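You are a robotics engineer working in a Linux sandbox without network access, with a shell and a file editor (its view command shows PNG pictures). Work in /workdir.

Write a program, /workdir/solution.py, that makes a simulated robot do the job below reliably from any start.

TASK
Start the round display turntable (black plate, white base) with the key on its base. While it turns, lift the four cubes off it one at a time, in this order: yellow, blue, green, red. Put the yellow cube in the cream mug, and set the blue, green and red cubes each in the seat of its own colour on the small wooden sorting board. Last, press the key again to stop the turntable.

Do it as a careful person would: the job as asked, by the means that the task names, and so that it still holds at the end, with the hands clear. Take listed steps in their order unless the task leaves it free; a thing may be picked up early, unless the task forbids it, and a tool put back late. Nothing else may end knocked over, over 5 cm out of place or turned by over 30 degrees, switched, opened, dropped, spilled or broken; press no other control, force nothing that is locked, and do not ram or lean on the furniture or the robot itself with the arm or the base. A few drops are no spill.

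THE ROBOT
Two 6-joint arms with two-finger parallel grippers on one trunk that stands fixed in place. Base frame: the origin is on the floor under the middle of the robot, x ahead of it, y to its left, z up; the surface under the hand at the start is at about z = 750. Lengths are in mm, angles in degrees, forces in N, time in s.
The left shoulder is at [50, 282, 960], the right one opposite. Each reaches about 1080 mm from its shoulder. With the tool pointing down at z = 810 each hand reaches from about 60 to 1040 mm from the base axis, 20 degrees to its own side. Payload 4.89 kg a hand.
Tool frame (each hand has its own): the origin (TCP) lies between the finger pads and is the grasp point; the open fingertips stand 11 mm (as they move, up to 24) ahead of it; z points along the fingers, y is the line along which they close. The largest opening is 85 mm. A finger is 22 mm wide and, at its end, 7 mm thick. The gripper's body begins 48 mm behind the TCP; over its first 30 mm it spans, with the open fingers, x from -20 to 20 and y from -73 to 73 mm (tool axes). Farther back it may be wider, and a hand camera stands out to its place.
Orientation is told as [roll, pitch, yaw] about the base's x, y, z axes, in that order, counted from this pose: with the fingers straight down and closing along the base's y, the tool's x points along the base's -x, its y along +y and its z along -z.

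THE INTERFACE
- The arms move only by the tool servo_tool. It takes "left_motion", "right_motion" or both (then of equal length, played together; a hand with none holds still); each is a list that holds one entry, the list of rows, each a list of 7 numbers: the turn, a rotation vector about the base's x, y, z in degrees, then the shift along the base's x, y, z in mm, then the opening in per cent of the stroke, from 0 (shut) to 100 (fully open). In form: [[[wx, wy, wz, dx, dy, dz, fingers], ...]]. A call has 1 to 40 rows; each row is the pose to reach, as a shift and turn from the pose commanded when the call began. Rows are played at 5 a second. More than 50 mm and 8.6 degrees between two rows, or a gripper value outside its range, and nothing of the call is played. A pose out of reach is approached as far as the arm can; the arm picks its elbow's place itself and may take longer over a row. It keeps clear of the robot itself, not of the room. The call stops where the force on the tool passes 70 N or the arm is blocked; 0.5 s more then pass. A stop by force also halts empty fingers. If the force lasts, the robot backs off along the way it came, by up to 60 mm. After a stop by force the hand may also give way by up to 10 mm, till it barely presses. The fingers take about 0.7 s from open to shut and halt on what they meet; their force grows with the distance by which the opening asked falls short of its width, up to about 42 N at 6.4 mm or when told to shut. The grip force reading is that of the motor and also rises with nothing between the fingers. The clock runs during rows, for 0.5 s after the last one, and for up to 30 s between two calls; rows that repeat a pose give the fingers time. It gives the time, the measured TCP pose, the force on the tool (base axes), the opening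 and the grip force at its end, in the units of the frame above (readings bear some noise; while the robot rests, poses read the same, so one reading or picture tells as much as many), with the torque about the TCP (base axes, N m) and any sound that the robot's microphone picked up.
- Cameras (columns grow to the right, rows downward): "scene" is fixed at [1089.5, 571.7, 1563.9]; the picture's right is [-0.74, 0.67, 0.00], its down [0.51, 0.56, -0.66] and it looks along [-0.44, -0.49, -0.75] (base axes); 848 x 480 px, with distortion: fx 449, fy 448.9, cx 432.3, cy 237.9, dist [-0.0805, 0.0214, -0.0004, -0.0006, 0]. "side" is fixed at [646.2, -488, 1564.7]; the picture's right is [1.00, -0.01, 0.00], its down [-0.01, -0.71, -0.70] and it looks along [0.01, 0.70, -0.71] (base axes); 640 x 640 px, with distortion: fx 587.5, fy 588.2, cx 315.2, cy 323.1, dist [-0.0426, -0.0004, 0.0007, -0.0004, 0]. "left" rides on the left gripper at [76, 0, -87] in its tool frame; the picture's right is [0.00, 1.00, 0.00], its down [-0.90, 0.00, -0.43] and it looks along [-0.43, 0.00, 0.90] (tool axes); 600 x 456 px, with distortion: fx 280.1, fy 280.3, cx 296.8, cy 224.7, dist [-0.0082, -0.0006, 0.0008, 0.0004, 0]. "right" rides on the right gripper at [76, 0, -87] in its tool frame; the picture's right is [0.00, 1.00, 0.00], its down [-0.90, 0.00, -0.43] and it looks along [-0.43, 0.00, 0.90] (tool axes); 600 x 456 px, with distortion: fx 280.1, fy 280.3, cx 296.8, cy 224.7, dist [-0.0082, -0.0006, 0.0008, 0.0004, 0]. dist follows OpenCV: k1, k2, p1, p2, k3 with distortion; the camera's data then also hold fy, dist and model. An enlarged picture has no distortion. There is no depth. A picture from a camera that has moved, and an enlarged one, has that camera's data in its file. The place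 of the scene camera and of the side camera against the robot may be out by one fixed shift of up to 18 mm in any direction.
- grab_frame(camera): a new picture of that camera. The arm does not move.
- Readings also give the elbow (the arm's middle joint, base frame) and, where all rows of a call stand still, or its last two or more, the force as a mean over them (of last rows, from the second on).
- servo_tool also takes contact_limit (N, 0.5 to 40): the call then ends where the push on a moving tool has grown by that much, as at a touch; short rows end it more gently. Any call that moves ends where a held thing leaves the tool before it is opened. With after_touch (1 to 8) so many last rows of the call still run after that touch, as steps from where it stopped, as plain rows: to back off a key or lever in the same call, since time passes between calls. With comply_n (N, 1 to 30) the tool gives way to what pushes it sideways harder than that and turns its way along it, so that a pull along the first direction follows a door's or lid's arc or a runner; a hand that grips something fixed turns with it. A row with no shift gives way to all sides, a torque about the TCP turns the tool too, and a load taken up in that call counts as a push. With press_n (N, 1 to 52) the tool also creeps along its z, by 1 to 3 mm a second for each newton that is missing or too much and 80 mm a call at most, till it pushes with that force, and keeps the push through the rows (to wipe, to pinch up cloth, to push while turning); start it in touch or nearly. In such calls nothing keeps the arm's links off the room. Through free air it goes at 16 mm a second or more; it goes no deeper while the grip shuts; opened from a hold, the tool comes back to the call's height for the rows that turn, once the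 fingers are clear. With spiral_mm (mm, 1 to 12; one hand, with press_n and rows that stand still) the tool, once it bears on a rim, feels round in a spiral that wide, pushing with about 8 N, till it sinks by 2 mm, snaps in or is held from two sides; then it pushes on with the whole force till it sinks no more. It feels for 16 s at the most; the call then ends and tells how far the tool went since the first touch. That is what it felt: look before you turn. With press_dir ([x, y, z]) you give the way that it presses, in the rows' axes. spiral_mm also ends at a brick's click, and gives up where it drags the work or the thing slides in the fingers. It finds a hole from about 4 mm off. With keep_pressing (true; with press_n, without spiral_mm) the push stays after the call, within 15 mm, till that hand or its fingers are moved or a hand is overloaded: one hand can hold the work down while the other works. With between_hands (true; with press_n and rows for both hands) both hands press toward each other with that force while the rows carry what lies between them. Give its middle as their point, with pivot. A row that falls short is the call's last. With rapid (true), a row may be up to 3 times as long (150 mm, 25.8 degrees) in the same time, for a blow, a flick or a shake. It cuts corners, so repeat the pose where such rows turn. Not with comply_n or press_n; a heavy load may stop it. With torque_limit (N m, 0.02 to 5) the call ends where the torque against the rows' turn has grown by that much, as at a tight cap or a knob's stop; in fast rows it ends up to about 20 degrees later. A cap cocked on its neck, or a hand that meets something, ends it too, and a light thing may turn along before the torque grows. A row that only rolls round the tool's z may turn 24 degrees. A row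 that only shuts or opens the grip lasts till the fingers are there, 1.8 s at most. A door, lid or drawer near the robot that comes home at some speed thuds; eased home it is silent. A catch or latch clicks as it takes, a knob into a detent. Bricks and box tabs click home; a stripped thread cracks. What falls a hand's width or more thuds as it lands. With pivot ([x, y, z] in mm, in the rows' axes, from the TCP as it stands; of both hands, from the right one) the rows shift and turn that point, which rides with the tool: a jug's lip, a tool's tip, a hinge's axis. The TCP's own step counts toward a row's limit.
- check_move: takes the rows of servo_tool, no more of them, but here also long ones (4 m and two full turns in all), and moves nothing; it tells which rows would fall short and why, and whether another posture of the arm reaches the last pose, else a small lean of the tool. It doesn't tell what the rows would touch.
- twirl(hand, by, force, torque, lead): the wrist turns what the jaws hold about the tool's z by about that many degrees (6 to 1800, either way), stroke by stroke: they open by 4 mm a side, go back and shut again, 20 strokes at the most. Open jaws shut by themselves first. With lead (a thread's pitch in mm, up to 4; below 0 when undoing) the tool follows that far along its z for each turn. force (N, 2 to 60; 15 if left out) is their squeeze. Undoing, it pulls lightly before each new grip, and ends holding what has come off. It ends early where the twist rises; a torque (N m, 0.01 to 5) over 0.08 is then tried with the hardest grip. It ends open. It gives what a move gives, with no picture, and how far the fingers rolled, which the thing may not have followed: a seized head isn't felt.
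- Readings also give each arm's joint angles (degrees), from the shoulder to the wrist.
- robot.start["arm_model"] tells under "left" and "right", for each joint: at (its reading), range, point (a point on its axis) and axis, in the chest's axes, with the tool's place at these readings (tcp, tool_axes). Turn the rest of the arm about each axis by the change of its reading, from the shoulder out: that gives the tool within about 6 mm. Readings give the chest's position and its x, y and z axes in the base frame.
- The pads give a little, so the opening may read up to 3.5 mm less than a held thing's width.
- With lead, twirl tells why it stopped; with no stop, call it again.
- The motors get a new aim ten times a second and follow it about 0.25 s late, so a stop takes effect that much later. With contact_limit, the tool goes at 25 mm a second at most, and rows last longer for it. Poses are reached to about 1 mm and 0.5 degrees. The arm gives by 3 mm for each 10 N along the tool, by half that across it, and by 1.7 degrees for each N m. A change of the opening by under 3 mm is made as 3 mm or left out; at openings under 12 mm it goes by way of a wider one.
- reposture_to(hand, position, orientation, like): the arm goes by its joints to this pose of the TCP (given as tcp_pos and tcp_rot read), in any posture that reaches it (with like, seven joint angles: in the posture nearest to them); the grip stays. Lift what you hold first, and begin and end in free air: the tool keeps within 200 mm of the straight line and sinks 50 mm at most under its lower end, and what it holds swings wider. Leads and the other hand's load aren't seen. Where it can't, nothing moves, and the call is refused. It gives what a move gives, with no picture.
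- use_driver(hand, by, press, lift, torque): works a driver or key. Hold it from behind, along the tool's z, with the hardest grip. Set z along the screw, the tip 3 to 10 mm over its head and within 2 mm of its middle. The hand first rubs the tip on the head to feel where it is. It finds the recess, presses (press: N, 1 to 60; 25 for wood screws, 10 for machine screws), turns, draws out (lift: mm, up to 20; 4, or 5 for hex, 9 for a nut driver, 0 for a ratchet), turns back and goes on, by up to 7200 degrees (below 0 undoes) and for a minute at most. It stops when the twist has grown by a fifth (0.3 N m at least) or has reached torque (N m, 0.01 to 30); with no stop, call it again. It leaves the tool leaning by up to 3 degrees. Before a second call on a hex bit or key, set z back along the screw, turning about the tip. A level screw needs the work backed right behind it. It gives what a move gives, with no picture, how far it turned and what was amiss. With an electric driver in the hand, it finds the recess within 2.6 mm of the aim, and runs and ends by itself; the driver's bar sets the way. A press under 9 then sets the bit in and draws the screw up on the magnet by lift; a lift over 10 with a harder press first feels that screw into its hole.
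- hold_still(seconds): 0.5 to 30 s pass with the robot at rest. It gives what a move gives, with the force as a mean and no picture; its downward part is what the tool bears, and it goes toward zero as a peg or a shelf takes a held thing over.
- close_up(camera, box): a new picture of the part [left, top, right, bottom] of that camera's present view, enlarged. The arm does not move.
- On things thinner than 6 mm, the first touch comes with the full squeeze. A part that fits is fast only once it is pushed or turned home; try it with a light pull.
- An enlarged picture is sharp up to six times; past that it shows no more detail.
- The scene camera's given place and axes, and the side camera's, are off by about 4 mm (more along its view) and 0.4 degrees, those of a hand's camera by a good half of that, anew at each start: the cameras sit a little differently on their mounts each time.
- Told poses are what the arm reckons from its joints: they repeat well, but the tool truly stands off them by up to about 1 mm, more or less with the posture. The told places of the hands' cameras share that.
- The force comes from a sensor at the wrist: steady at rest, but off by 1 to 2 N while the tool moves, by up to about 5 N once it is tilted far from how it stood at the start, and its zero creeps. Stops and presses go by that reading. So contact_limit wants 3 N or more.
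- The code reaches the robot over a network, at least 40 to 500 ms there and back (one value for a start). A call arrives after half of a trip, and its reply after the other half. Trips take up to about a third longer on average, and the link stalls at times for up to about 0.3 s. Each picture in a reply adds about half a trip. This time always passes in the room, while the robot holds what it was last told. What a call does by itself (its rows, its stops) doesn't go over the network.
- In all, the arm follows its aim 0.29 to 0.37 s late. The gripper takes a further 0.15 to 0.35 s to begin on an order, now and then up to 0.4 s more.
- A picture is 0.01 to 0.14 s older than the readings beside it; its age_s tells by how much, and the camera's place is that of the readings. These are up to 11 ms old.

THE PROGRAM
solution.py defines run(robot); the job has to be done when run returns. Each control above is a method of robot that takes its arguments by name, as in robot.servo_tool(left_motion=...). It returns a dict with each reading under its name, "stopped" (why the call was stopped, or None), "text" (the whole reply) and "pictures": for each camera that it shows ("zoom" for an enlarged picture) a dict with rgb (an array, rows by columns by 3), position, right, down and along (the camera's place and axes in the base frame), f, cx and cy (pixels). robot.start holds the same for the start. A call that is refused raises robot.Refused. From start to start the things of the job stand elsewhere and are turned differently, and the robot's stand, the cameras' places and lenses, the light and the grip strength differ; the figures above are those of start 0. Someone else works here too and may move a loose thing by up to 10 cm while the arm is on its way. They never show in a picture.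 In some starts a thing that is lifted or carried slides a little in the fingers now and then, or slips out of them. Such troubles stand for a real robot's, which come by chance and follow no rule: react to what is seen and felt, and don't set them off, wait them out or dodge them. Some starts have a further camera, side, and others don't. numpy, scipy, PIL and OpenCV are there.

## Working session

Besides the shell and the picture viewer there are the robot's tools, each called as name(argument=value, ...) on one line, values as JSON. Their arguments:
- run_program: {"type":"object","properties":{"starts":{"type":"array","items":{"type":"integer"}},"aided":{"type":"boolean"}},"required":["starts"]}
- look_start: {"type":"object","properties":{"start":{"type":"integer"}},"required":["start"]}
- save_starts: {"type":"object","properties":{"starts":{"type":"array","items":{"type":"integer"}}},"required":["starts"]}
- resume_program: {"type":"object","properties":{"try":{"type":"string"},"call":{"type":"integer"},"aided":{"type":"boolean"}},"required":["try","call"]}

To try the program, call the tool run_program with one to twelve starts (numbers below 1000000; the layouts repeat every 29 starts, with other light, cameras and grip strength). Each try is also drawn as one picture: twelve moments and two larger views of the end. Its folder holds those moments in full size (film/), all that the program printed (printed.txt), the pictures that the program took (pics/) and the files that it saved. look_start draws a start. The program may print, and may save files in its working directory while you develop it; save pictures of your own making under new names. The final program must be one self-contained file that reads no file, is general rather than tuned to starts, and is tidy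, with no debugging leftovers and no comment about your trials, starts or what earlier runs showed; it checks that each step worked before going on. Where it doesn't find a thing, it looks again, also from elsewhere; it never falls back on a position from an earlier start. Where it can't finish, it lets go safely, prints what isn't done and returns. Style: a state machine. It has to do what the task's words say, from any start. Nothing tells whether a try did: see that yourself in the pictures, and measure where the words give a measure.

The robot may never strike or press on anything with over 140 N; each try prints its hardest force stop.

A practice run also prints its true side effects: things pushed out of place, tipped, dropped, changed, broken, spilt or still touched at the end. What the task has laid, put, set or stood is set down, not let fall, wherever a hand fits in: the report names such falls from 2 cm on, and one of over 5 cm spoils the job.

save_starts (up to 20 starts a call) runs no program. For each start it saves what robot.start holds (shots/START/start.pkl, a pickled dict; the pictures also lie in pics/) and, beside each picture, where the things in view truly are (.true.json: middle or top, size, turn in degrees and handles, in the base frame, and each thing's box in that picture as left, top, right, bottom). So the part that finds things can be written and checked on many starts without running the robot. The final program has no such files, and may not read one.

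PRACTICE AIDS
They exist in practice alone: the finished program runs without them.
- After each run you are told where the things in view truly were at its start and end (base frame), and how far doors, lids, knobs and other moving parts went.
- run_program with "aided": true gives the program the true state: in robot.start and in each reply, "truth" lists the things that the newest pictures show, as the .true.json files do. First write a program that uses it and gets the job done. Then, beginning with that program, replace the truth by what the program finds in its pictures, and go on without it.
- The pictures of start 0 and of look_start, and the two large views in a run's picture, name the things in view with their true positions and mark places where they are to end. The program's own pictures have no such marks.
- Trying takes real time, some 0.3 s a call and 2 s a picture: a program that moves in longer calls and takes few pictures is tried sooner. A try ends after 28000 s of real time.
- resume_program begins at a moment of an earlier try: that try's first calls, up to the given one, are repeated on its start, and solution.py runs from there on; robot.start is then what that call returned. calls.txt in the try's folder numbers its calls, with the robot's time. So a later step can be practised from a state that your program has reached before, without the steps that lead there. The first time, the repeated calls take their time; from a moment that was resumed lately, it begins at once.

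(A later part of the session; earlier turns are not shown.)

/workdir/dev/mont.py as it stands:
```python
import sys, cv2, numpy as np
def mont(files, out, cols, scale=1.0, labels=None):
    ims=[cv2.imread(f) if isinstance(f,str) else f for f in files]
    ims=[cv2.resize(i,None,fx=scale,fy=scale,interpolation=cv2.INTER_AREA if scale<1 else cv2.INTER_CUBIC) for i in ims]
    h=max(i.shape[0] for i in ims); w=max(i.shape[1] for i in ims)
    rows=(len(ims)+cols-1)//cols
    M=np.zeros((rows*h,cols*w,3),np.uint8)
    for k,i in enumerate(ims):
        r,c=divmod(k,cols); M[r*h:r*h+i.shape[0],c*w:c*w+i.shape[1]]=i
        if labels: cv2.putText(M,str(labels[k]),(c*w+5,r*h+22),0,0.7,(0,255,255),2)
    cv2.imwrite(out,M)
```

View /workdir/dev/scene0.png

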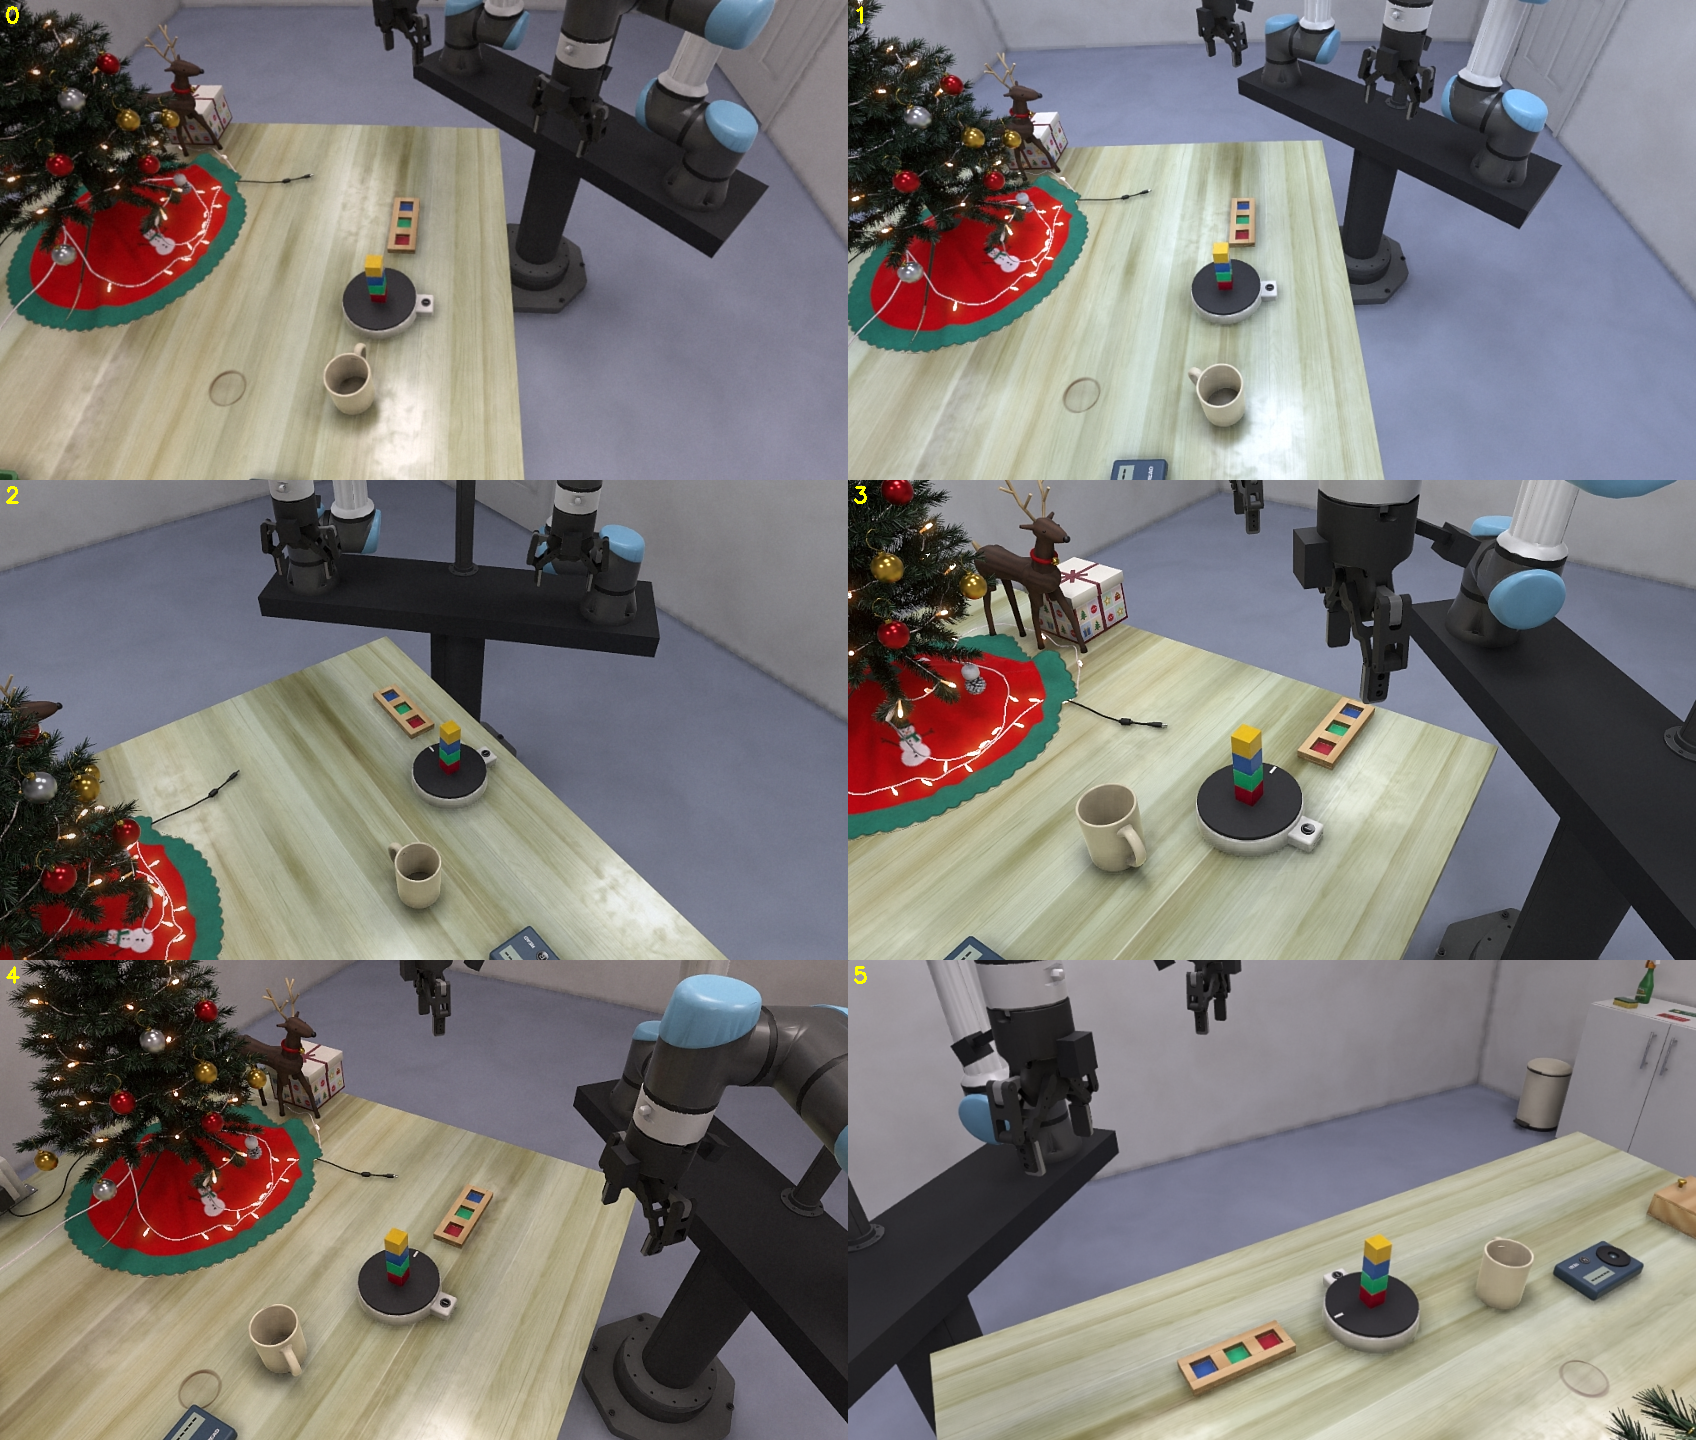

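View /workdir/dev/scene6.png

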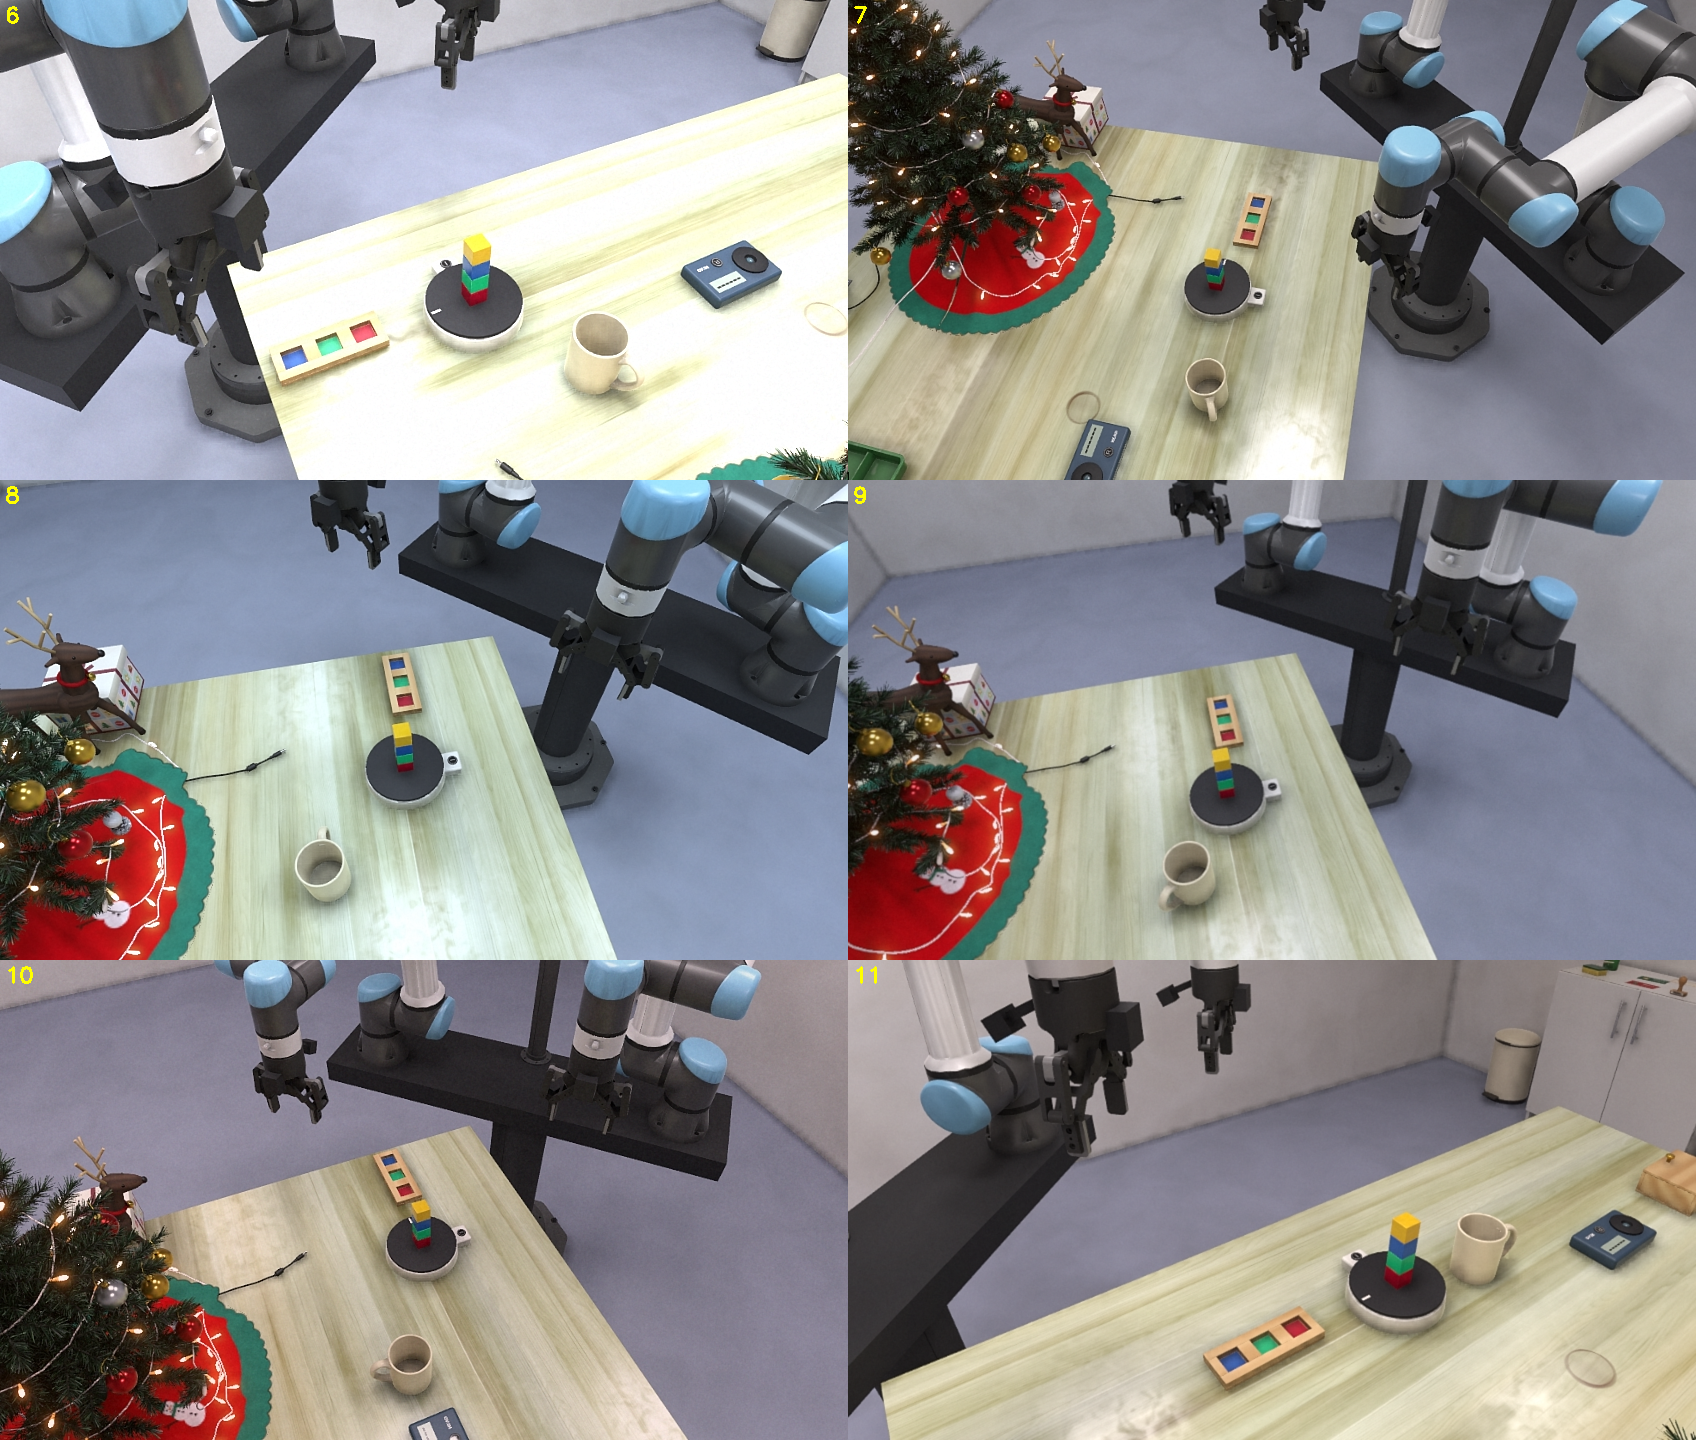

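View /workdir/dev/scene12.png

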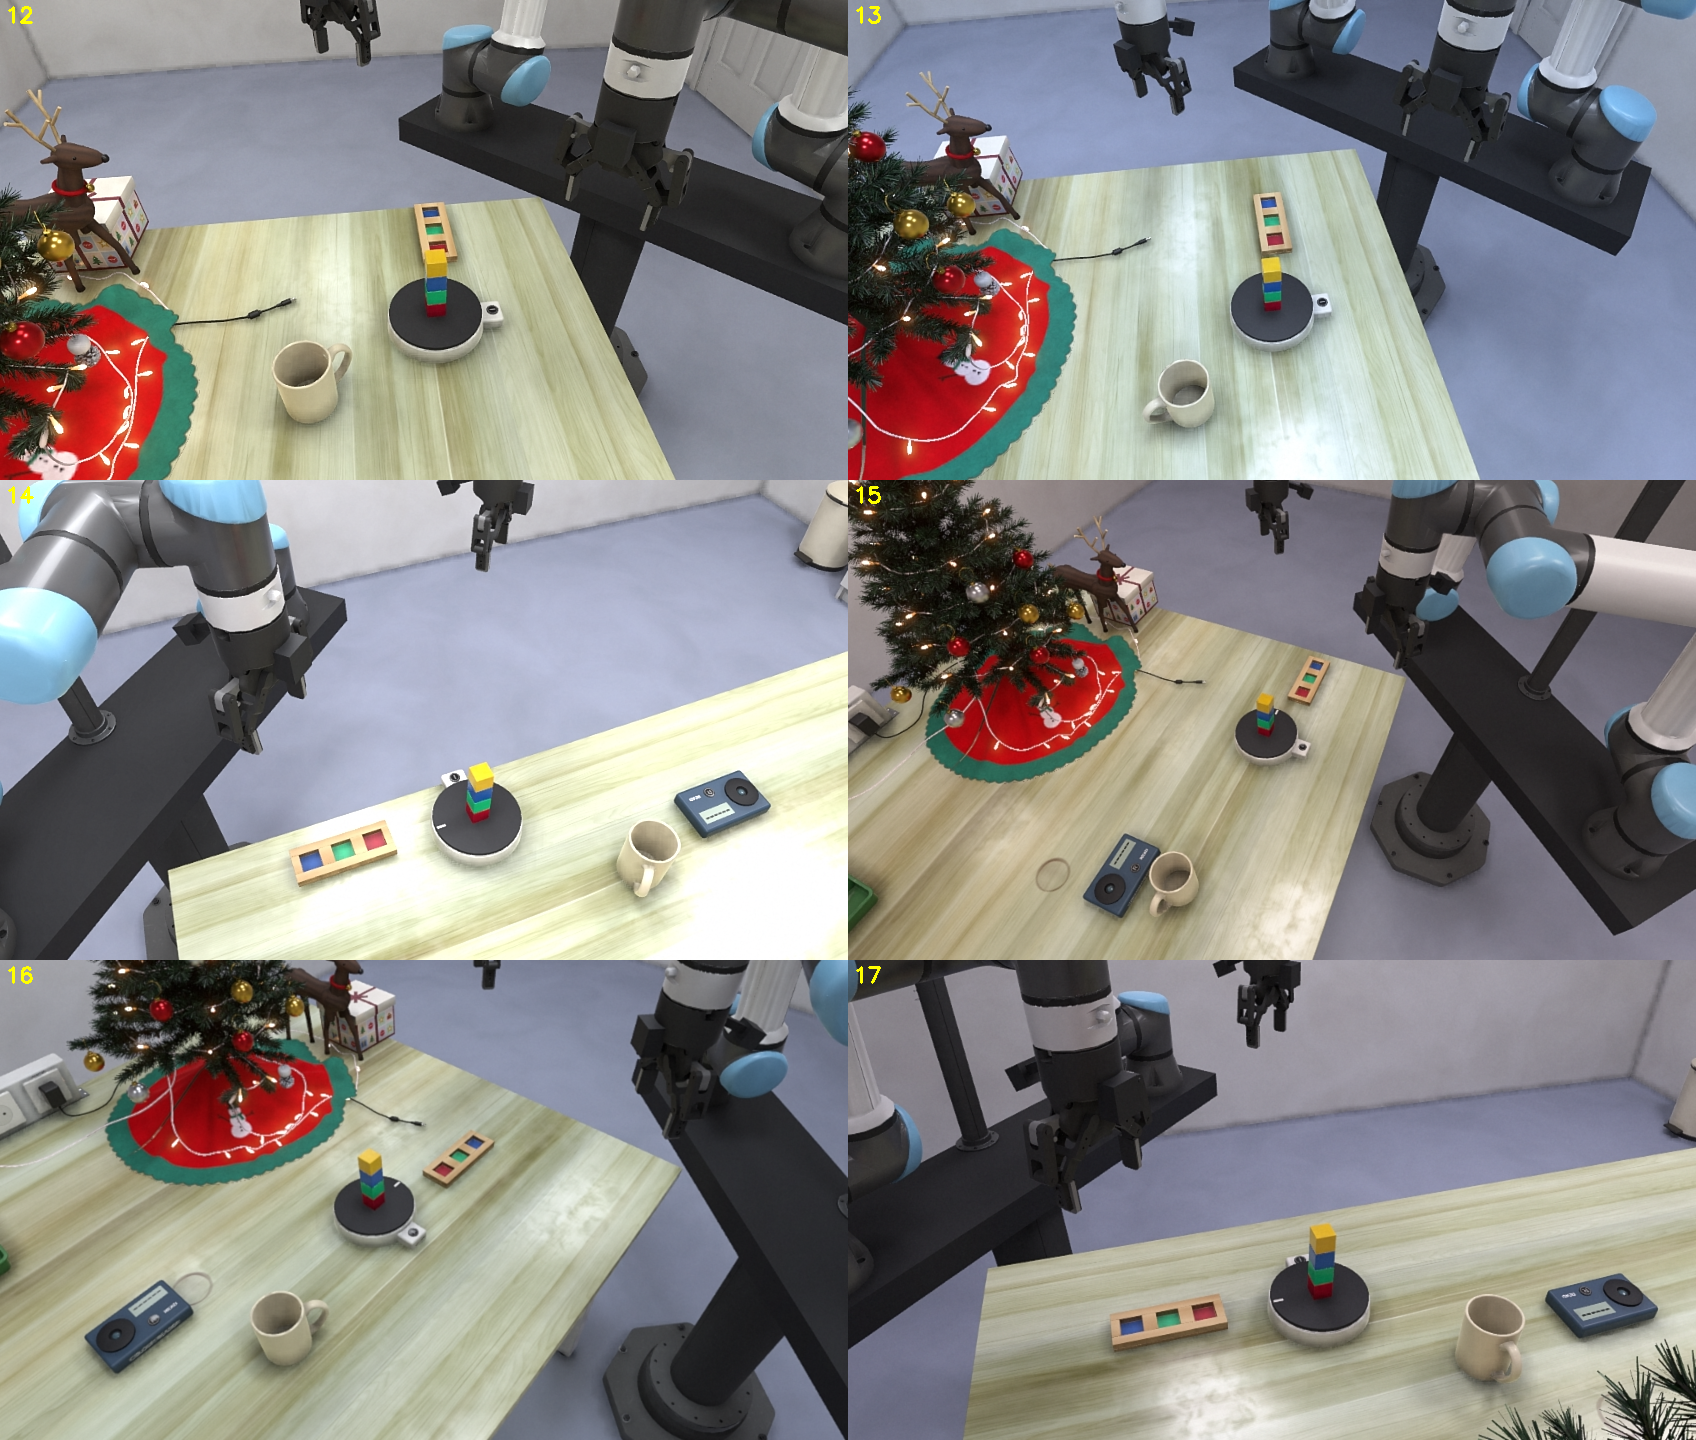

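```bash
cd /workdir; cat > dev/truth.py <<'E'
import json,glob,pickle,numpy as np
def load(i):
    s=pickle.load(open(f'/workdir/shots/{i}/start.pkl','rb'))
    T=[]
    for f in sorted(glob.glob(f'/workdir/shots/{i}/pics/*.true.json')):
        for t in json.load(open(f))['things']:
            key=(t['name'],tuple(t.get('centre',t.get('top'))))
            if key not in [k for k,_ in T]: T.append((key,t))
    return s,[t for _,t in T]
if __name__=='__main__':
  import os
  for i in sorted(map(int,os.listdir('/workdir/shots'))):
    s,T=load(i)
    print('==',i,list(s['pictures']),s['left_tcp_pos'],s['right_tcp_pos'],s['pictures']['scene']['position'],s['pictures']['scene']['f'],s['pictures']['left']['f'],s['chest position'])
    print('   ','; '.join(f"{t['name'][:10]} {[int(v) for v in t.get('centre',t.get('top'))]} {t.get('yaw','')} {t.get('size') if t['name'] in('cocoa mug','sorting board') else ''}" for t in sorted(T,key=lambda t:(t['name'],t.get('centre',[0,0,0])[2]))))
E
python3 dev/truth.py
```

```text
== 0 ['scene', 'right', 'left', 'side'] [498.9, 255.3, 1089.5] [549.2, -112.8, 1127.2] [1089.5  571.7 1563.9] 449.0 280.1 [0.0, -0.0, 960.2]
    blue seat  [612, -52, 756] -135.0 ; cocoa mug [992, 248, 757] -145.0 [51.0, 51.0]; cube [835, 128, 802] -135.0 ; cube [835, 128, 832] -135.0 ; cube [835, 128, 862] -135.0 ; cube [835, 128, 892] -135.0 ; green seat [651, -13, 756] -135.0 ; red seat o [690, 26, 756] -135.0 ; sorting bo [651, -13, 758] -135.0 [170.0, 64.0, 16.0]; turntable  [767, 196, 772]  
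== 1 ['scene', 'right', 'left', 'side'] [493.6, 265.5, 1124.7] [533.1, -173.1, 1105.5] [1182.3  633.3 1535.7] 426.4 280.1 [0.1, 0.0, 960.1]
    barrel plu [765, -295, 755] 63.0 ; blue seat  [626, -39, 756] -135.0 ; cocoa mug [1027, 330, 757] -80.0 [51.0, 51.0]; cube [849, 141, 802] -135.0 ; cube [849, 141, 832] -135.0 ; cube [849, 141, 862] -135.0 ; cube [849, 141, 892] -135.0 ; green seat [665, 0, 756] -135.0 ; red seat o [704, 39, 756] -135.0 ; sorting bo [665, 0, 758] -135.0 [170.0, 64.0, 16.0]; turntable  [781, 209, 772]  
== 2 ['scene', 'right', 'left', 'side'] [491.4, 269.2, 1129.7] [566.4, -211.8, 1149.2] [1517.7  220.4 1728.7] 607.5 280.1 [-0.0, 0.1, 960.1]
    blue seat  [467, -93, 756] -135.0 ; cocoa mug [959, 78, 757] -125.0 [51.0, 51.0]; cube [690, 88, 802] -135.0 ; cube [690, 88, 832] -135.0 ; cube [690, 88, 862] -135.0 ; cube [690, 88, 892] -135.0 ; display tu [679, 99, 765] -135.0 ; green seat [506, -54, 756] -135.0 ; red seat o [545, -15, 756] -135.0 ; sorting bo [506, -54, 758] -135.0 [170.0, 64.0, 16.0]; turntable  [622, 156, 772]  ; turntable  [690, 88, 784]  
== 3 ['scene', 'right', 'left', 'side'] [551.6, 98.7, 1125.9] [541.5, -417.1, 1076.3] [ 731.6  523.9 1420.2] 607.5 280.1 [-0.0, -0.3, 960.0]
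    barrel plu [730, -331, 755] 63.0 ; bauble [974, -412, 1032] -105.0 ; blue seat  [396, -269, 756] -135.0 ; cocoa mug [812, -67, 757] 119.0 [51.0, 51.0]; cube [619, -88, 802] -135.0 ; cube [619, -88, 832] -135.0 ; cube [619, -88, 862] -135.0 ; cube [619, -88, 892] -135.0 ; display tu [607, -77, 765] -135.0 ; ferrite be [785, -353, 756] 65.0 ; green seat [435, -230, 756] -135.0 ; red seat o [474, -191, 756] -135.0 ; sorting bo [435, -230, 758] -135.0 [170.0, 64.0, 16.0]; turntable  [551, -20, 772]  ; turntable  [619, -88, 784]  
== 4 ['scene', 'right', 'left', 'side'] [543.2, 138.9, 1094.5] [633.5, -398.2, 1130.0] [ 927.9  478.9 1562.1] 519.0 280.1 [0.2, 0.2, 960.1]
    barrel plu [730, -402, 755] 63.0 ; bauble [974, -483, 1032] -105.0 ; bauble [1062, -359, 1032] -146.0 ; bauble [1051, -400, 1110] -137.0 ; bauble [1029, -476, 1188] -112.0 ; blue seat  [573, -269, 756] -135.0 ; cocoa mug [1021, -18, 757] 107.0 [51.0, 51.0]; cube [795, -88, 802] -135.0 ; cube [795, -88, 832] -135.0 ; cube [795, -88, 862] -135.0 ; cube [795, -88, 892] -135.0 ; ferrite be [785, -423, 756] 65.0 ; green seat [612, -230, 756] -135.0 ; red seat o [651, -191, 756] -135.0 ; sorting bo [612, -230, 758] -135.0 [170.0, 64.0, 16.0]; turntable  [728, -21, 772]  
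== 5 ['scene', 'right', 'left', 'side'] [531.9, 334.5, 1154.7] [540.5, -148.7, 1148.4] [ 914.1 -612.7 1417.5] 569.2 280.1 [0.0, -0.1, 959.9]
    blue seat  [650, -85, 756] -135.0 ; cocoa mug [1083, 202, 757] 102.0 [51.0, 51.0]; cube [873, 95, 802] -135.0 ; cube [873, 95, 832] -135.0 ; cube [873, 95, 862] -135.0 ; cube [873, 95, 892] -135.0 ; green seat [689, -47, 756] -135.0 ; red seat o [728, -8, 756] -135.0 ; sorting bo [689, -47, 758] -135.0 [170.0, 64.0, 16.0]; turntable  [805, 163, 772]  
== 6 ['scene', 'right', 'left', 'side'] [560.5, -14.8, 1073.4] [506.1, -536.2, 1107.2] [ 803.3 -797.  1505.7] 607.5 280.1 [-0.0, 0.1, 959.9]
    barrel plu [765, -437, 755] 63.0 ; blue seat  [428, -378, 756] -135.0 ; cube [651, -198, 802] -135.0 ; cube [651, -198, 832] -135.0 ; cube [651, -198, 862] -135.0 ; cube [651, -198, 892] -135.0 ; display tu [639, -187, 765] -135.0 ; green seat [467, -339, 756] -135.0 ; red seat o [506, -300, 756] -135.0 ; sorting bo [467, -339, 758] -135.0 [170.0, 64.0, 16.0]; turntable  [583, -130, 772]  ; turntable  [651, -198, 784]  
== 7 ['scene', 'right', 'left', 'side'] [660.4, 276.7, 1095.5] [493.8, -264.9, 1153.8] [1100.3  641.7 1893.9] 570.9 280.1 [-0.0, -0.2, 959.8]
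    blue seat  [602, -228, 756] -135.0 ; cube [825, -47, 802] -135.0 ; cube [825, -47, 832] -135.0 ; cube [825, -47, 862] -135.0 ; cube [825, -47, 892] -135.0 ; green seat [641, -189, 756] -135.0 ; mug [972, 180, 797] 70.0 ; red seat o [680, -150, 756] -135.0 ; sorting bo [641, -189, 758] -135.0 [170.0, 64.0, 16.0]; turntable  [757, 21, 772]  
== 8 ['scene', 'right', 'left', 'side'] [552.7, 94.6, 1072.8] [531.7, -365.5, 1092.0] [1057.1  139.3 1598.9] 480.1 280.1 [-0.0, 0.1, 960.0]
    barrel plu [800, -401, 755] 63.0 ; blue seat  [470, -336, 756] -135.0 ; cocoa mug [942, -144, 757] -141.0 [51.0, 51.0]; cube [692, -156, 802] -135.0 ; cube [692, -156, 832] -135.0 ; cube [692, -156, 862] -135.0 ; cube [692, -156, 892] -135.0 ; display tu [681, -145, 765] -135.0 ; green seat [508, -298, 756] -135.0 ; red seat o [547, -259, 756] -135.0 ; sorting bo [508, -298, 758] -135.0 [170.0, 64.0, 16.0]; turntable  [624, -88, 772]  ; turntable  [692, -156, 784]  
== 9 ['scene', 'right', 'left', 'side'] [612.4, 240.3, 1109.9] [466.0, -311.9, 1135.2] [1179.   313.9 1518.9] 429.5 280.1 [0.1, 0.1, 960.0]
    blue seat  [588, -218, 756] -135.0 ; cube [811, -37, 802] -135.0 ; cube [811, -37, 832] -135.0 ; cube [811, -37, 862] -135.0 ; cube [811, -37, 892] -135.0 ; green seat [627, -179, 756] -135.0 ; red seat o [666, -140, 756] -135.0 ; sorting bo [627, -179, 758] -135.0 [170.0, 64.0, 16.0]; turntable  [743, 31, 772]  
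== 10 ['scene', 'right', 'left', 'side'] [557.1, 205.0, 1145.5] [640.7, -323.4, 1061.9] [1379.1  265.4 1823. ] 600.5 280.1 [0.1, -0.0, 960.1]
    barrel plu [765, -295, 755] 63.0 ; bauble [1009, -377, 1032] -105.0 ; bauble [1064, -370, 1188] -112.0 ; blue seat  [430, -235, 756] -135.0 ; cocoa mug [931, 39, 757] -54.0 [51.0, 51.0]; cube [653, -54, 802] -135.0 ; cube [653, -54, 832] -135.0 ; cube [653, -54, 862] -135.0 ; cube [653, -54, 892] -135.0 ; display tu [641, -43, 765] -135.0 ; ferrite be [820, -317, 756] 65.0 ; green seat [469, -196, 756] -135.0 ; red seat o [508, -157, 756] -135.0 ; sorting bo [469, -196, 758] -135.0 [170.0, 64.0, 16.0]; turntable  [585, 14, 772]  ; turntable  [653, -54, 784]  
== 11 ['scene', 'right', 'left', 'side'] [555.7, 306.1, 1057.9] [548.0, -117.1, 1144.4] [ 816.1 -601.6 1405.9] 590.0 280.1 [0.0, -0.1, 960.0]
    blue seat  [660, -75, 756] -135.0 ; cocoa mug [1013, 194, 757] 29.0 [51.0, 51.0]; cube [883, 105, 802] -135.0 ; cube [883, 105, 832] -135.0 ; cube [883, 105, 862] -135.0 ; cube [883, 105, 892] -135.0 ; green seat [699, -36, 756] -135.0 ; red seat o [738, 3, 756] -135.0 ; sorting bo [699, -36, 758] -135.0 [170.0, 64.0, 16.0]; turntable  [815, 173, 772]  
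== 12 ['scene', 'right', 'left', 'side'] [549.7, 110.5, 1063.0] [503.8, -364.2, 1119.8] [1064.5  233.5 1433.3] 514.2 280.1 [-0.1, -0.1, 959.9]
    barrel plu [730, -331, 755] 63.0 ; blue seat  [387, -278, 756] -135.0 ; cube [610, -97, 802] -135.0 ; cube [610, -97, 832] -135.0 ; cube [610, -97, 862] -135.0 ; cube [610, -97, 892] -135.0 ; display tu [598, -86, 765] -135.0 ; green seat [426, -239, 756] -135.0 ; red seat o [465, -200, 756] -135.0 ; sorting bo [426, -239, 758] -135.0 [170.0, 64.0, 16.0]; turntable  [542, -30, 772]  ; turntable  [610, -97, 784]  
== 13 ['scene', 'right', 'left', 'side'] [564.5, 194.4, 1131.3] [667.4, -267.6, 1066.9] [1123.4  345.8 1540.8] 481.8 280.1 [0.1, 0.0, 959.9]
    barrel plu [765, -295, 755] 63.0 ; bauble [1009, -377, 1032] -105.0 ; bauble [1087, -293, 1110] -137.0 ; bauble [1064, -370, 1188] -112.0 ; blue seat  [520, -145, 756] -135.0 ; cocoa mug [966, 37, 757] -18.0 [51.0, 51.0]; cube [742, 35, 802] -135.0 ; cube [742, 35, 832] -135.0 ; cube [742, 35, 862] -135.0 ; cube [742, 35, 892] -135.0 ; ferrite be [820, -317, 756] 65.0 ; green seat [559, -106, 756] -135.0 ; red seat o [598, -67, 756] -135.0 ; sorting bo [559, -106, 758] -135.0 [170.0, 64.0, 16.0]; turntable  [675, 103, 772]  ; turntable  [742, 35, 784]  
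== 14 ['scene', 'right', 'left', 'side'] [555.3, 409.5, 1109.8] [466.9, -83.5, 1157.9] [ 807.1 -445.5 1650.7] 607.5 280.1 [-0.2, 0.2, 960.0]
    blue seat  [433, -58, 756] -135.0 ; cocoa mug [937, 149, 757] -86.0 [51.0, 51.0]; cube [655, 122, 802] -135.0 ; cube [655, 122, 832] -135.0 ; cube [655, 122, 862] -135.0 ; cube [655, 122, 892] -135.0 ; green seat [472, -19, 756] -135.0 ; red seat o [511, 20, 756] -135.0 ; sorting bo [472, -19, 758] -135.0 [170.0, 64.0, 16.0]; turntable  [588, 190, 772]  ; turntable  [655, 122, 784]  
== 15 ['scene', 'right', 'left', 'side'] [473.9, 22.4, 1158.6] [498.8, -429.4, 1118.2] [ 853.5  464.2 1643.9] 440.0 280.1 [0.1, -0.3, 960.0]
    barrel plu [730, -401, 755] 63.0 ; blue seat  [407, -329, 756] -135.0 ; cocoa mug [925, 129, 757] 43.0 [51.0, 51.0]; cube [629, -148, 802] -135.0 ; cube [629, -148, 832] -135.0 ; cube [629, -148, 862] -135.0 ; cube [629, -148, 892] -135.0 ; green seat [446, -290, 756] -135.0 ; red seat o [484, -251, 756] -135.0 ; sorting bo [446, -290, 758] -135.0 [170.0, 64.0, 16.0]; turntable  [561, -81, 772]  ; turntable  [629, -148, 784]  
== 16 ['scene', 'right', 'left', 'side'] [467.3, 76.4, 1140.6] [613.7, -354.6, 1129.1] [ 804.9  599.8 1552.6] 564.2 280.1 [0.1, 0.1, 960.2]
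    barrel plu [730, -402, 755] 63.0 ; bauble [974, -483, 1032] -105.0 ; bauble [1051, -400, 1110] -137.0 ; bauble [1029, -476, 1188] -112.0 ; blue seat  [617, -313, 756] -135.0 ; cocoa mug [990, 133, 757] -159.0 [51.0, 51.0]; cube [839, -132, 802] -135.0 ; cube [839, -132, 832] -135.0 ; cube [839, -132, 862] -135.0 ; cube [839, -132, 892] -135.0 ; ferrite be [785, -423, 756] 65.0 ; green seat [655, -274, 756] -135.0 ; red seat o [694, -235, 756] -135.0 ; sorting bo [655, -274, 758] -135.0 [170.0, 64.0, 16.0]; turntable  [771, -64, 772]  
== 17 ['scene', 'right', 'left', 'side'] [526.4, 192.4, 1083.2] [615.8, -303.6, 1097.5] [1030.4 -690.2 1434.8] 607.5 280.1 [-0.1, -0.0, 960.0]
    barrel plu [765, -437, 755] 63.0 ; blue seat  [530, -226, 756] -135.0 ; cocoa mug [1006, -27, 757] -48.0 [51.0, 51.0]; cube [753, -46, 802] -135.0 ; cube [753, -46, 832] -135.0 ; cube [753, -46, 862] -135.0 ; cube [753, -46, 892] -135.0 ; display tu [742, -35, 765] -135.0 ; ferrite be [820, -459, 756] 65.0 ; green seat [569, -187, 756] -135.0 ; red seat o [608, -148, 756] -135.0 ; sorting bo [569, -187, 758] -135.0 [170.0, 64.0, 16.0]; turntable  [685, 22, 772]  ; turntable  [753, -46, 784]  
== 18 ['scene', 'right', 'left', 'side'] [468.6, 539.1, 1124.5] [560.3, 8.6, 1066.0] [ 833.7 1147.9 1405.5] 478.7 280.1 [-0.1, 0.1, 959.8]
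    blue seat  [499, 265, 756] -90.0 ; cocoa mug [727, 778, 757] 82.0 [51.0, 51.0]; cube [529, 550, 802] -90.0 ; cube [529, 550, 832] -90.0 ; cube [529, 550, 862] -90.0 ; cube [529, 550, 892] -90.0 ; display tu [513, 550, 765] -90.0 ; green seat [499, 320, 756] -90.0 ; red seat o [499, 375, 756] -90.0 ; sorting bo [499, 320, 758] -90.0 [170.0, 64.0, 16.0]; turntable  [433, 550, 772]  ; turntable  [529, 550, 784]  
== 19 ['scene', 'right', 'left', 'side'] [531.6, 177.2, 1157.4] [634.6, -434.9, 1065.2] [1017.8  199.4 1571.1] 463.4 280.1 [-0.0, 0.0, 960.1]
    barrel plu [730, -331, 755] 63.0 ; bauble [974, -412, 1032] -105.0 ; bauble [1029, -405, 1188] -112.0 ; blue seat  [425, -240, 756] -135.0 ; cocoa mug [841, 15, 757] -126.0 [51.0, 51.0]; cube [648, -59, 802] -135.0 ; cube [648, -59, 832] -135.0 ; cube [648, -59, 862] -135.0 ; cube [648, -59, 892] -135.0 ; fairy ligh [864, -576, 752]  ; ferrite be [785, -353, 756] 65.0 ; green seat [464, -201, 756] -135.0 ; red seat o [503, -162, 756] -135.0 ; sorting bo [464, -201, 758] -135.0 [170.0, 64.0, 16.0]; turntable  [580, 9, 772]  ; wooden rei [938, -663, 936] -135.0 
```

save_starts(starts=[20,21,22,23,24,25,26,27,28])

```text
shots/20: start.pkl, pics/000_scene.true.json, pics/000_right.true.json, pics/000_left.true.json, pics/000_side.true.json
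shots/21: start.pkl, pics/000_scene.true.json, pics/000_right.true.json, pics/000_left.true.json, pics/000_side.true.json
shots/22: start.pkl, pics/000_scene.true.json, pics/000_right.true.json, pics/000_left.true.json, pics/000_side.true.json
shots/23: start.pkl, pics/000_scene.true.json, pics/000_right.true.json, pics/000_left.true.json, pics/000_side.true.json
shots/24: start.pkl, pics/000_scene.true.json, pics/000_right.true.json, pics/000_left.true.json, pics/000_side.true.json
shots/25: start.pkl, pics/000_scene.true.json, pics/000_right.true.json, pics/000_left.true.json, pics/000_side.true.json
shots/26: start.pkl, pics/000_scene.true.json, pics/000_right.true.json, pics/000_left.true.json, pics/000_side.true.json
shots/27: start.pkl, pics/000_scene.true.json, pics/000_right.true.json, pics/000_left.true.json, pics/000_side.true.json
shots/28: start.pkl, pics/000_scene.true.json, pics/000_right.true.json, pics/000_left.true.json, pics/000_side.true.json
```

```bash
cd /workdir/dev; python3 truth.py | tail -18; python3 -c "
from mont import mont
r=list(range(18,29))
mont([f'../shots/{i}/pics/000_scene.png' for i in r],f'scene18.png',3,0.75,r)
r=list(range(0,29))
import os
mont([f'../shots/{i}/pics/000_left.png' for i in r],f'left.png',6,0.5,r)
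mont([f'../shots/{i}/pics/000_right.png' for i in r],f'right.png',6,0.5,r)
r=[i for i in r if os.path.exists(f'../shots/{i}/pics/000_side.png')]
mont([f'../shots/{i}/pics/000_side.png' for i in r],f'side.png',6,0.45,r)
"; python3 - <<'E'
from truth import load
seen=set()
for i in range(29):
    s,T=load(i)
    for t in T:
        if t['name'] not in seen:
            seen.add(t['name']); print(i,t)
E
```

```text
== 20 ['scene', 'right', 'left', 'side'] [500.9, 251.9, 1105.4] [564.5, -208.6, 1061.0] [1598.7  118.  1648.7] 607.5 280.1 [-0.0, -0.0, 960.0]
    barrel plu [800, -402, 755] 63.0 ; blue seat  [458, -83, 756] -135.0 ; cocoa mug [955, 104, 757] -77.0 [51.0, 51.0]; cube [681, 97, 802] -135.0 ; cube [681, 97, 832] -135.0 ; cube [681, 97, 862] -135.0 ; cube [681, 97, 892] -135.0 ; display tu [670, 108, 765] -135.0 ; green seat [497, -45, 756] -135.0 ; red seat o [536, -6, 756] -135.0 ; sorting bo [497, -45, 758] -135.0 [170.0, 64.0, 16.0]; turntable  [613, 165, 772]  ; turntable  [681, 97, 784]  
== 21 ['scene', 'right', 'left', 'side'] [617.1, 268.1, 1080.2] [621.7, -303.3, 1123.5] [1379.3 -218.1 1467.6] 607.5 280.1 [-0.0, -0.1, 960.0]
    barrel plu [800, -331, 755] 63.0 ; blue seat  [541, -194, 756] -135.0 ; cocoa mug [1003, 246, 757] -90.0 [51.0, 51.0]; cube [764, -14, 802] -135.0 ; cube [764, -14, 832] -135.0 ; cube [764, -14, 862] -135.0 ; cube [764, -14, 892] -135.0 ; display tu [752, -3, 765] -135.0 ; ferrite be [856, -353, 756] 65.0 ; green seat [580, -155, 756] -135.0 ; red seat o [619, -117, 756] -135.0 ; sorting bo [580, -155, 758] -135.0 [170.0, 64.0, 16.0]; turntable  [696, 54, 772]  ; turntable  [764, -14, 784]  
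== 22 ['scene', 'right', 'left', 'side'] [546.5, 126.1, 1084.0] [552.6, -299.0, 1148.1] [1172.6  361.2 1564.4] 417.2 280.1 [0.0, -0.1, 960.3]
    barrel plu [730, -401, 755] 63.0 ; blue seat  [636, -332, 756] -135.0 ; cocoa mug [1006, 135, 757] 40.0 [51.0, 51.0]; cube [858, -151, 802] -135.0 ; cube [858, -151, 832] -135.0 ; cube [858, -151, 862] -135.0 ; cube [858, -151, 892] -135.0 ; green seat [675, -293, 756] -135.0 ; red seat o [714, -254, 756] -135.0 ; sorting bo [675, -293, 758] -135.0 [170.0, 64.0, 16.0]; turntable  [791, -83, 772]  
== 23 ['scene', 'right', 'left', 'side'] [546.5, 124.5, 1134.9] [682.1, -411.9, 1074.0] [1135.1  229.3 1577.2] 447.9 280.1 [0.0, -0.2, 959.9]
    barrel plu [730, -402, 755] 63.0 ; bauble [974, -483, 1032] -105.0 ; bauble [1062, -359, 1032] -146.0 ; bauble [1051, -400, 1110] -137.0 ; bauble [1029, -476, 1188] -112.0 ; blue seat  [449, -286, 756] -135.0 ; cocoa mug [976, -21, 757] -154.0 [51.0, 51.0]; cube [672, -106, 802] -135.0 ; cube [672, -106, 832] -135.0 ; cube [672, -106, 862] -135.0 ; cube [672, -106, 892] -135.0 ; ferrite be [785, -423, 756] 65.0 ; green seat [488, -247, 756] -135.0 ; pine cone  [1017, -465, 878] -114.0 ; red seat o [527, -209, 756] -135.0 ; turntable  [604, -38, 772]  
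== 24 ['scene', 'right', 'left', 'side'] [567.6, 215.8, 1092.1] [587.3, -281.1, 1134.2] [ 828.4 -705.9 1423.2] 595.9 280.1 [0.0, 0.1, 959.8]
    barrel plu [730, -331, 755] 63.0 ; bauble [974, -412, 1032] -105.0 ; blue seat  [580, -205, 756] -135.0 ; cocoa mug [990, 119, 757] -103.0 [51.0, 51.0]; cube [803, -25, 802] -135.0 ; cube [803, -25, 832] -135.0 ; cube [803, -25, 862] -135.0 ; cube [803, -25, 892] -135.0 ; ferrite be [785, -353, 756] 65.0 ; green seat [619, -166, 756] -135.0 ; red seat o [658, -127, 756] -135.0 ; sorting bo [619, -166, 758] -135.0 [170.0, 64.0, 16.0]; turntable  [735, 43, 772]  
== 25 ['scene', 'right', 'left', 'side'] [633.9, 225.4, 1098.5] [594.8, -277.2, 1132.0] [ 985.4 -650.9 1402.6] 607.5 280.1 [-0.1, 0.1, 960.0]
    barrel plu [765, -366, 755] 63.0 ; blue seat  [592, -143, 756] -135.0 ; cocoa mug [1027, 210, 757] -82.0 [51.0, 51.0]; cube [815, 37, 802] -135.0 ; cube [815, 37, 832] -135.0 ; cube [815, 37, 862] -135.0 ; cube [815, 37, 892] -135.0 ; display tu [803, 48, 765] -135.0 ; green seat [631, -105, 756] -135.0 ; red seat o [670, -66, 756] -135.0 ; sorting bo [631, -105, 758] -135.0 [170.0, 64.0, 16.0]; turntable  [747, 105, 772]  ; turntable  [815, 37, 784]  
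== 26 ['scene', 'right', 'left', 'side'] [589.7, 300.6, 1089.4] [633.3, -227.6, 1106.9] [1054.9  445.5 1509.9] 489.9 280.1 [-0.2, -0.1, 960.0]
    barrel plu [765, -366, 755] 63.0 ; bauble [1009, -448, 1032] -105.0 ; blue seat  [490, -115, 756] -135.0 ; cocoa mug [904, 106, 757] 73.0 [51.0, 51.0]; cube [713, 65, 802] -135.0 ; cube [713, 65, 832] -135.0 ; cube [713, 65, 862] -135.0 ; cube [713, 65, 892] -135.0 ; display tu [701, 77, 765] -135.0 ; ferrite be [820, -388, 756] 65.0 ; green seat [529, -76, 756] -135.0 ; red seat o [568, -37, 756] -135.0 ; sorting bo [529, -76, 758] -135.0 [170.0, 64.0, 16.0]; turntable  [645, 133, 772]  ; turntable  [713, 65, 784]  
== 27 ['scene', 'right', 'left', 'side'] [626.2, 206.5, 1103.4] [489.8, -273.0, 1145.5] [1243.  -298.9 1474.5] 607.5 280.1 [0.1, -0.0, 960.1]
    blue seat  [495, -191, 756] -135.0 ; cocoa mug [941, 165, 757] -173.0 [51.0, 51.0]; cube [718, -10, 802] -135.0 ; cube [718, -10, 832] -135.0 ; cube [718, -10, 862] -135.0 ; cube [718, -10, 892] -135.0 ; display tu [706, 1, 765] -135.0 ; green seat [534, -152, 756] -135.0 ; mug [923, 163, 797] -173.0 ; red seat o [573, -113, 756] -135.0 ; sorting bo [534, -152, 758] -135.0 [170.0, 64.0, 16.0]; turntable  [650, 57, 772]  ; turntable  [718, -10, 784]  
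== 28 ['scene', 'right', 'left', 'side'] [510.1, 232.0, 1159.8] [499.5, -253.8, 1152.7] [ 188.4  641.3 1492.4] 607.5 280.1 [-0.1, 0.1, 960.0]
    blue seat  [642, -164, 756] -135.0 ; cocoa mug [1055, 241, 757] -109.0 [51.0, 51.0]; cube [865, 16, 802] -135.0 ; cube [865, 16, 832] -135.0 ; cube [865, 16, 862] -135.0 ; cube [865, 16, 892] -135.0 ; green seat [681, -125, 756] -135.0 ; red seat o [720, -86, 756] -135.0 ; turntable  [797, 84, 772]  
0 {'name': 'turntable key', 'centre': [767.0, 196.0, 772.0], 'handles': [[767.0, 196.0, 774.0]], 'moves': 'slides', 'axis': [0.0, 0.0, -1.0], 'now': -0.0, 'shut_open': [0.0, 2.0], 'box': [259, 296, 269, 305]}
0 {'name': 'cube', 'centre': [835.0, 128.0, 892.0], 'size': [30.0, 30.0, 30.0], 'yaw': -135.0, 'tilt': 0, 'foot_top_z': [877.0, 907.0], 'box': [199, 369, 231, 404]}
0 {'name': 'cocoa mug', 'top': [992.0, 248.0, 757.0], 'size': [51.0, 51.0], 'yaw': -145.0}
0 {'name': 'blue seat of the sorting board', 'top': [612.0, -52.0, 756.0], 'size': [34.0, 34.0], 'yaw': -135.0}
0 {'name': 'green seat of the sorting board', 'top': [651.0, -13.0, 756.0], 'size': [34.0, 34.0], 'yaw': -135.0}
0 {'name': 'red seat of the sorting board', 'top': [690.0, 26.0, 756.0], 'size': [34.0, 34.0], 'yaw': -135.0}
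0 {'name': 'sorting board', 'centre': [651.0, -13.0, 758.0], 'size': [170.0, 64.0, 16.0], 'yaw': -135.0, 'tilt': 0, 'foot_top_z': [750.0, 766.0], 'box': [83, 194, 193, 283]}
1 {'name': 'barrel plug', 'centre': [765.0, -295.0, 755.0], 'size': [9.0, 9.0, 32.0], 'yaw': 63.0, 'tilt': 90, 'foot_top_z': [750.0, 759.0], 'box': [18, 279, 24, 294]}
2 {'name': 'turntable plate', 'centre': [690.0, 88.0, 784.0], 'moves': 'turns', 'axis': [0.0, 0.0, 1.0], 'pivot': [690.0, 88.0, 781.0], 'now': 0.0, 'shut_open': [0.0, 360.0], 'box': [153, 220, 239, 293]}
2 {'name': 'display turntable', 'centre': [679.0, 99.0, 765.0], 'size': [160.0, 192.0, 30.0], 'yaw': -135.0, 'tilt': 0, 'foot_top_z': [750.0, 780.0], 'box': [156, 205, 247, 278]}
3 {'name': 'ferrite bead', 'centre': [785.0, -353.0, 756.0], 'size': [12.0, 12.0, 18.0], 'yaw': 65.0, 'tilt': 90, 'foot_top_z': [750.0, 762.0], 'box': [59, 261, 68, 272]}
3 {'name': 'bauble', 'centre': [974.0, -412.0, 1032.0], 'size': [40.0, 40.0, 75.0], 'yaw': -105.0, 'tilt': 0, 'foot_top_z': [995.0, 1070.0]}
7 {'name': 'mug', 'centre': [972.0, 180.0, 797.0], 'size': [116.0, 78.0, 95.0], 'yaw': 70.0, 'tilt': 0, 'foot_top_z': [750.0, 845.0], 'handles': [[991.0, 230.0, 805.0]], 'box': [203, 288, 272, 358]}
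19 {'name': 'wooden reindeer', 'centre': [938.0, -663.0, 936.0], 'size': [107.0, 299.0, 371.0], 'yaw': -135.0, 'tilt': 0, 'foot_top_z': [750.0, 1121.0]}
19 {'name': 'fairy light', 'centre': [864.0, -576.0, 752.0], 'corners': [[868.0, -585.0, 752.0], [863.0, -565.0, 752.0], [863.0, -565.0, 752.0], [868.0, -585.0, 752.0]], 'top_z': 752.0}
23 {'name': 'pine cone ornament', 'centre': [1017.0, -465.0, 878.0], 'size': [31.0, 31.0, 85.0], 'yaw': -114.0, 'tilt': 0, 'foot_top_z': [835.0, 920.0]}
```

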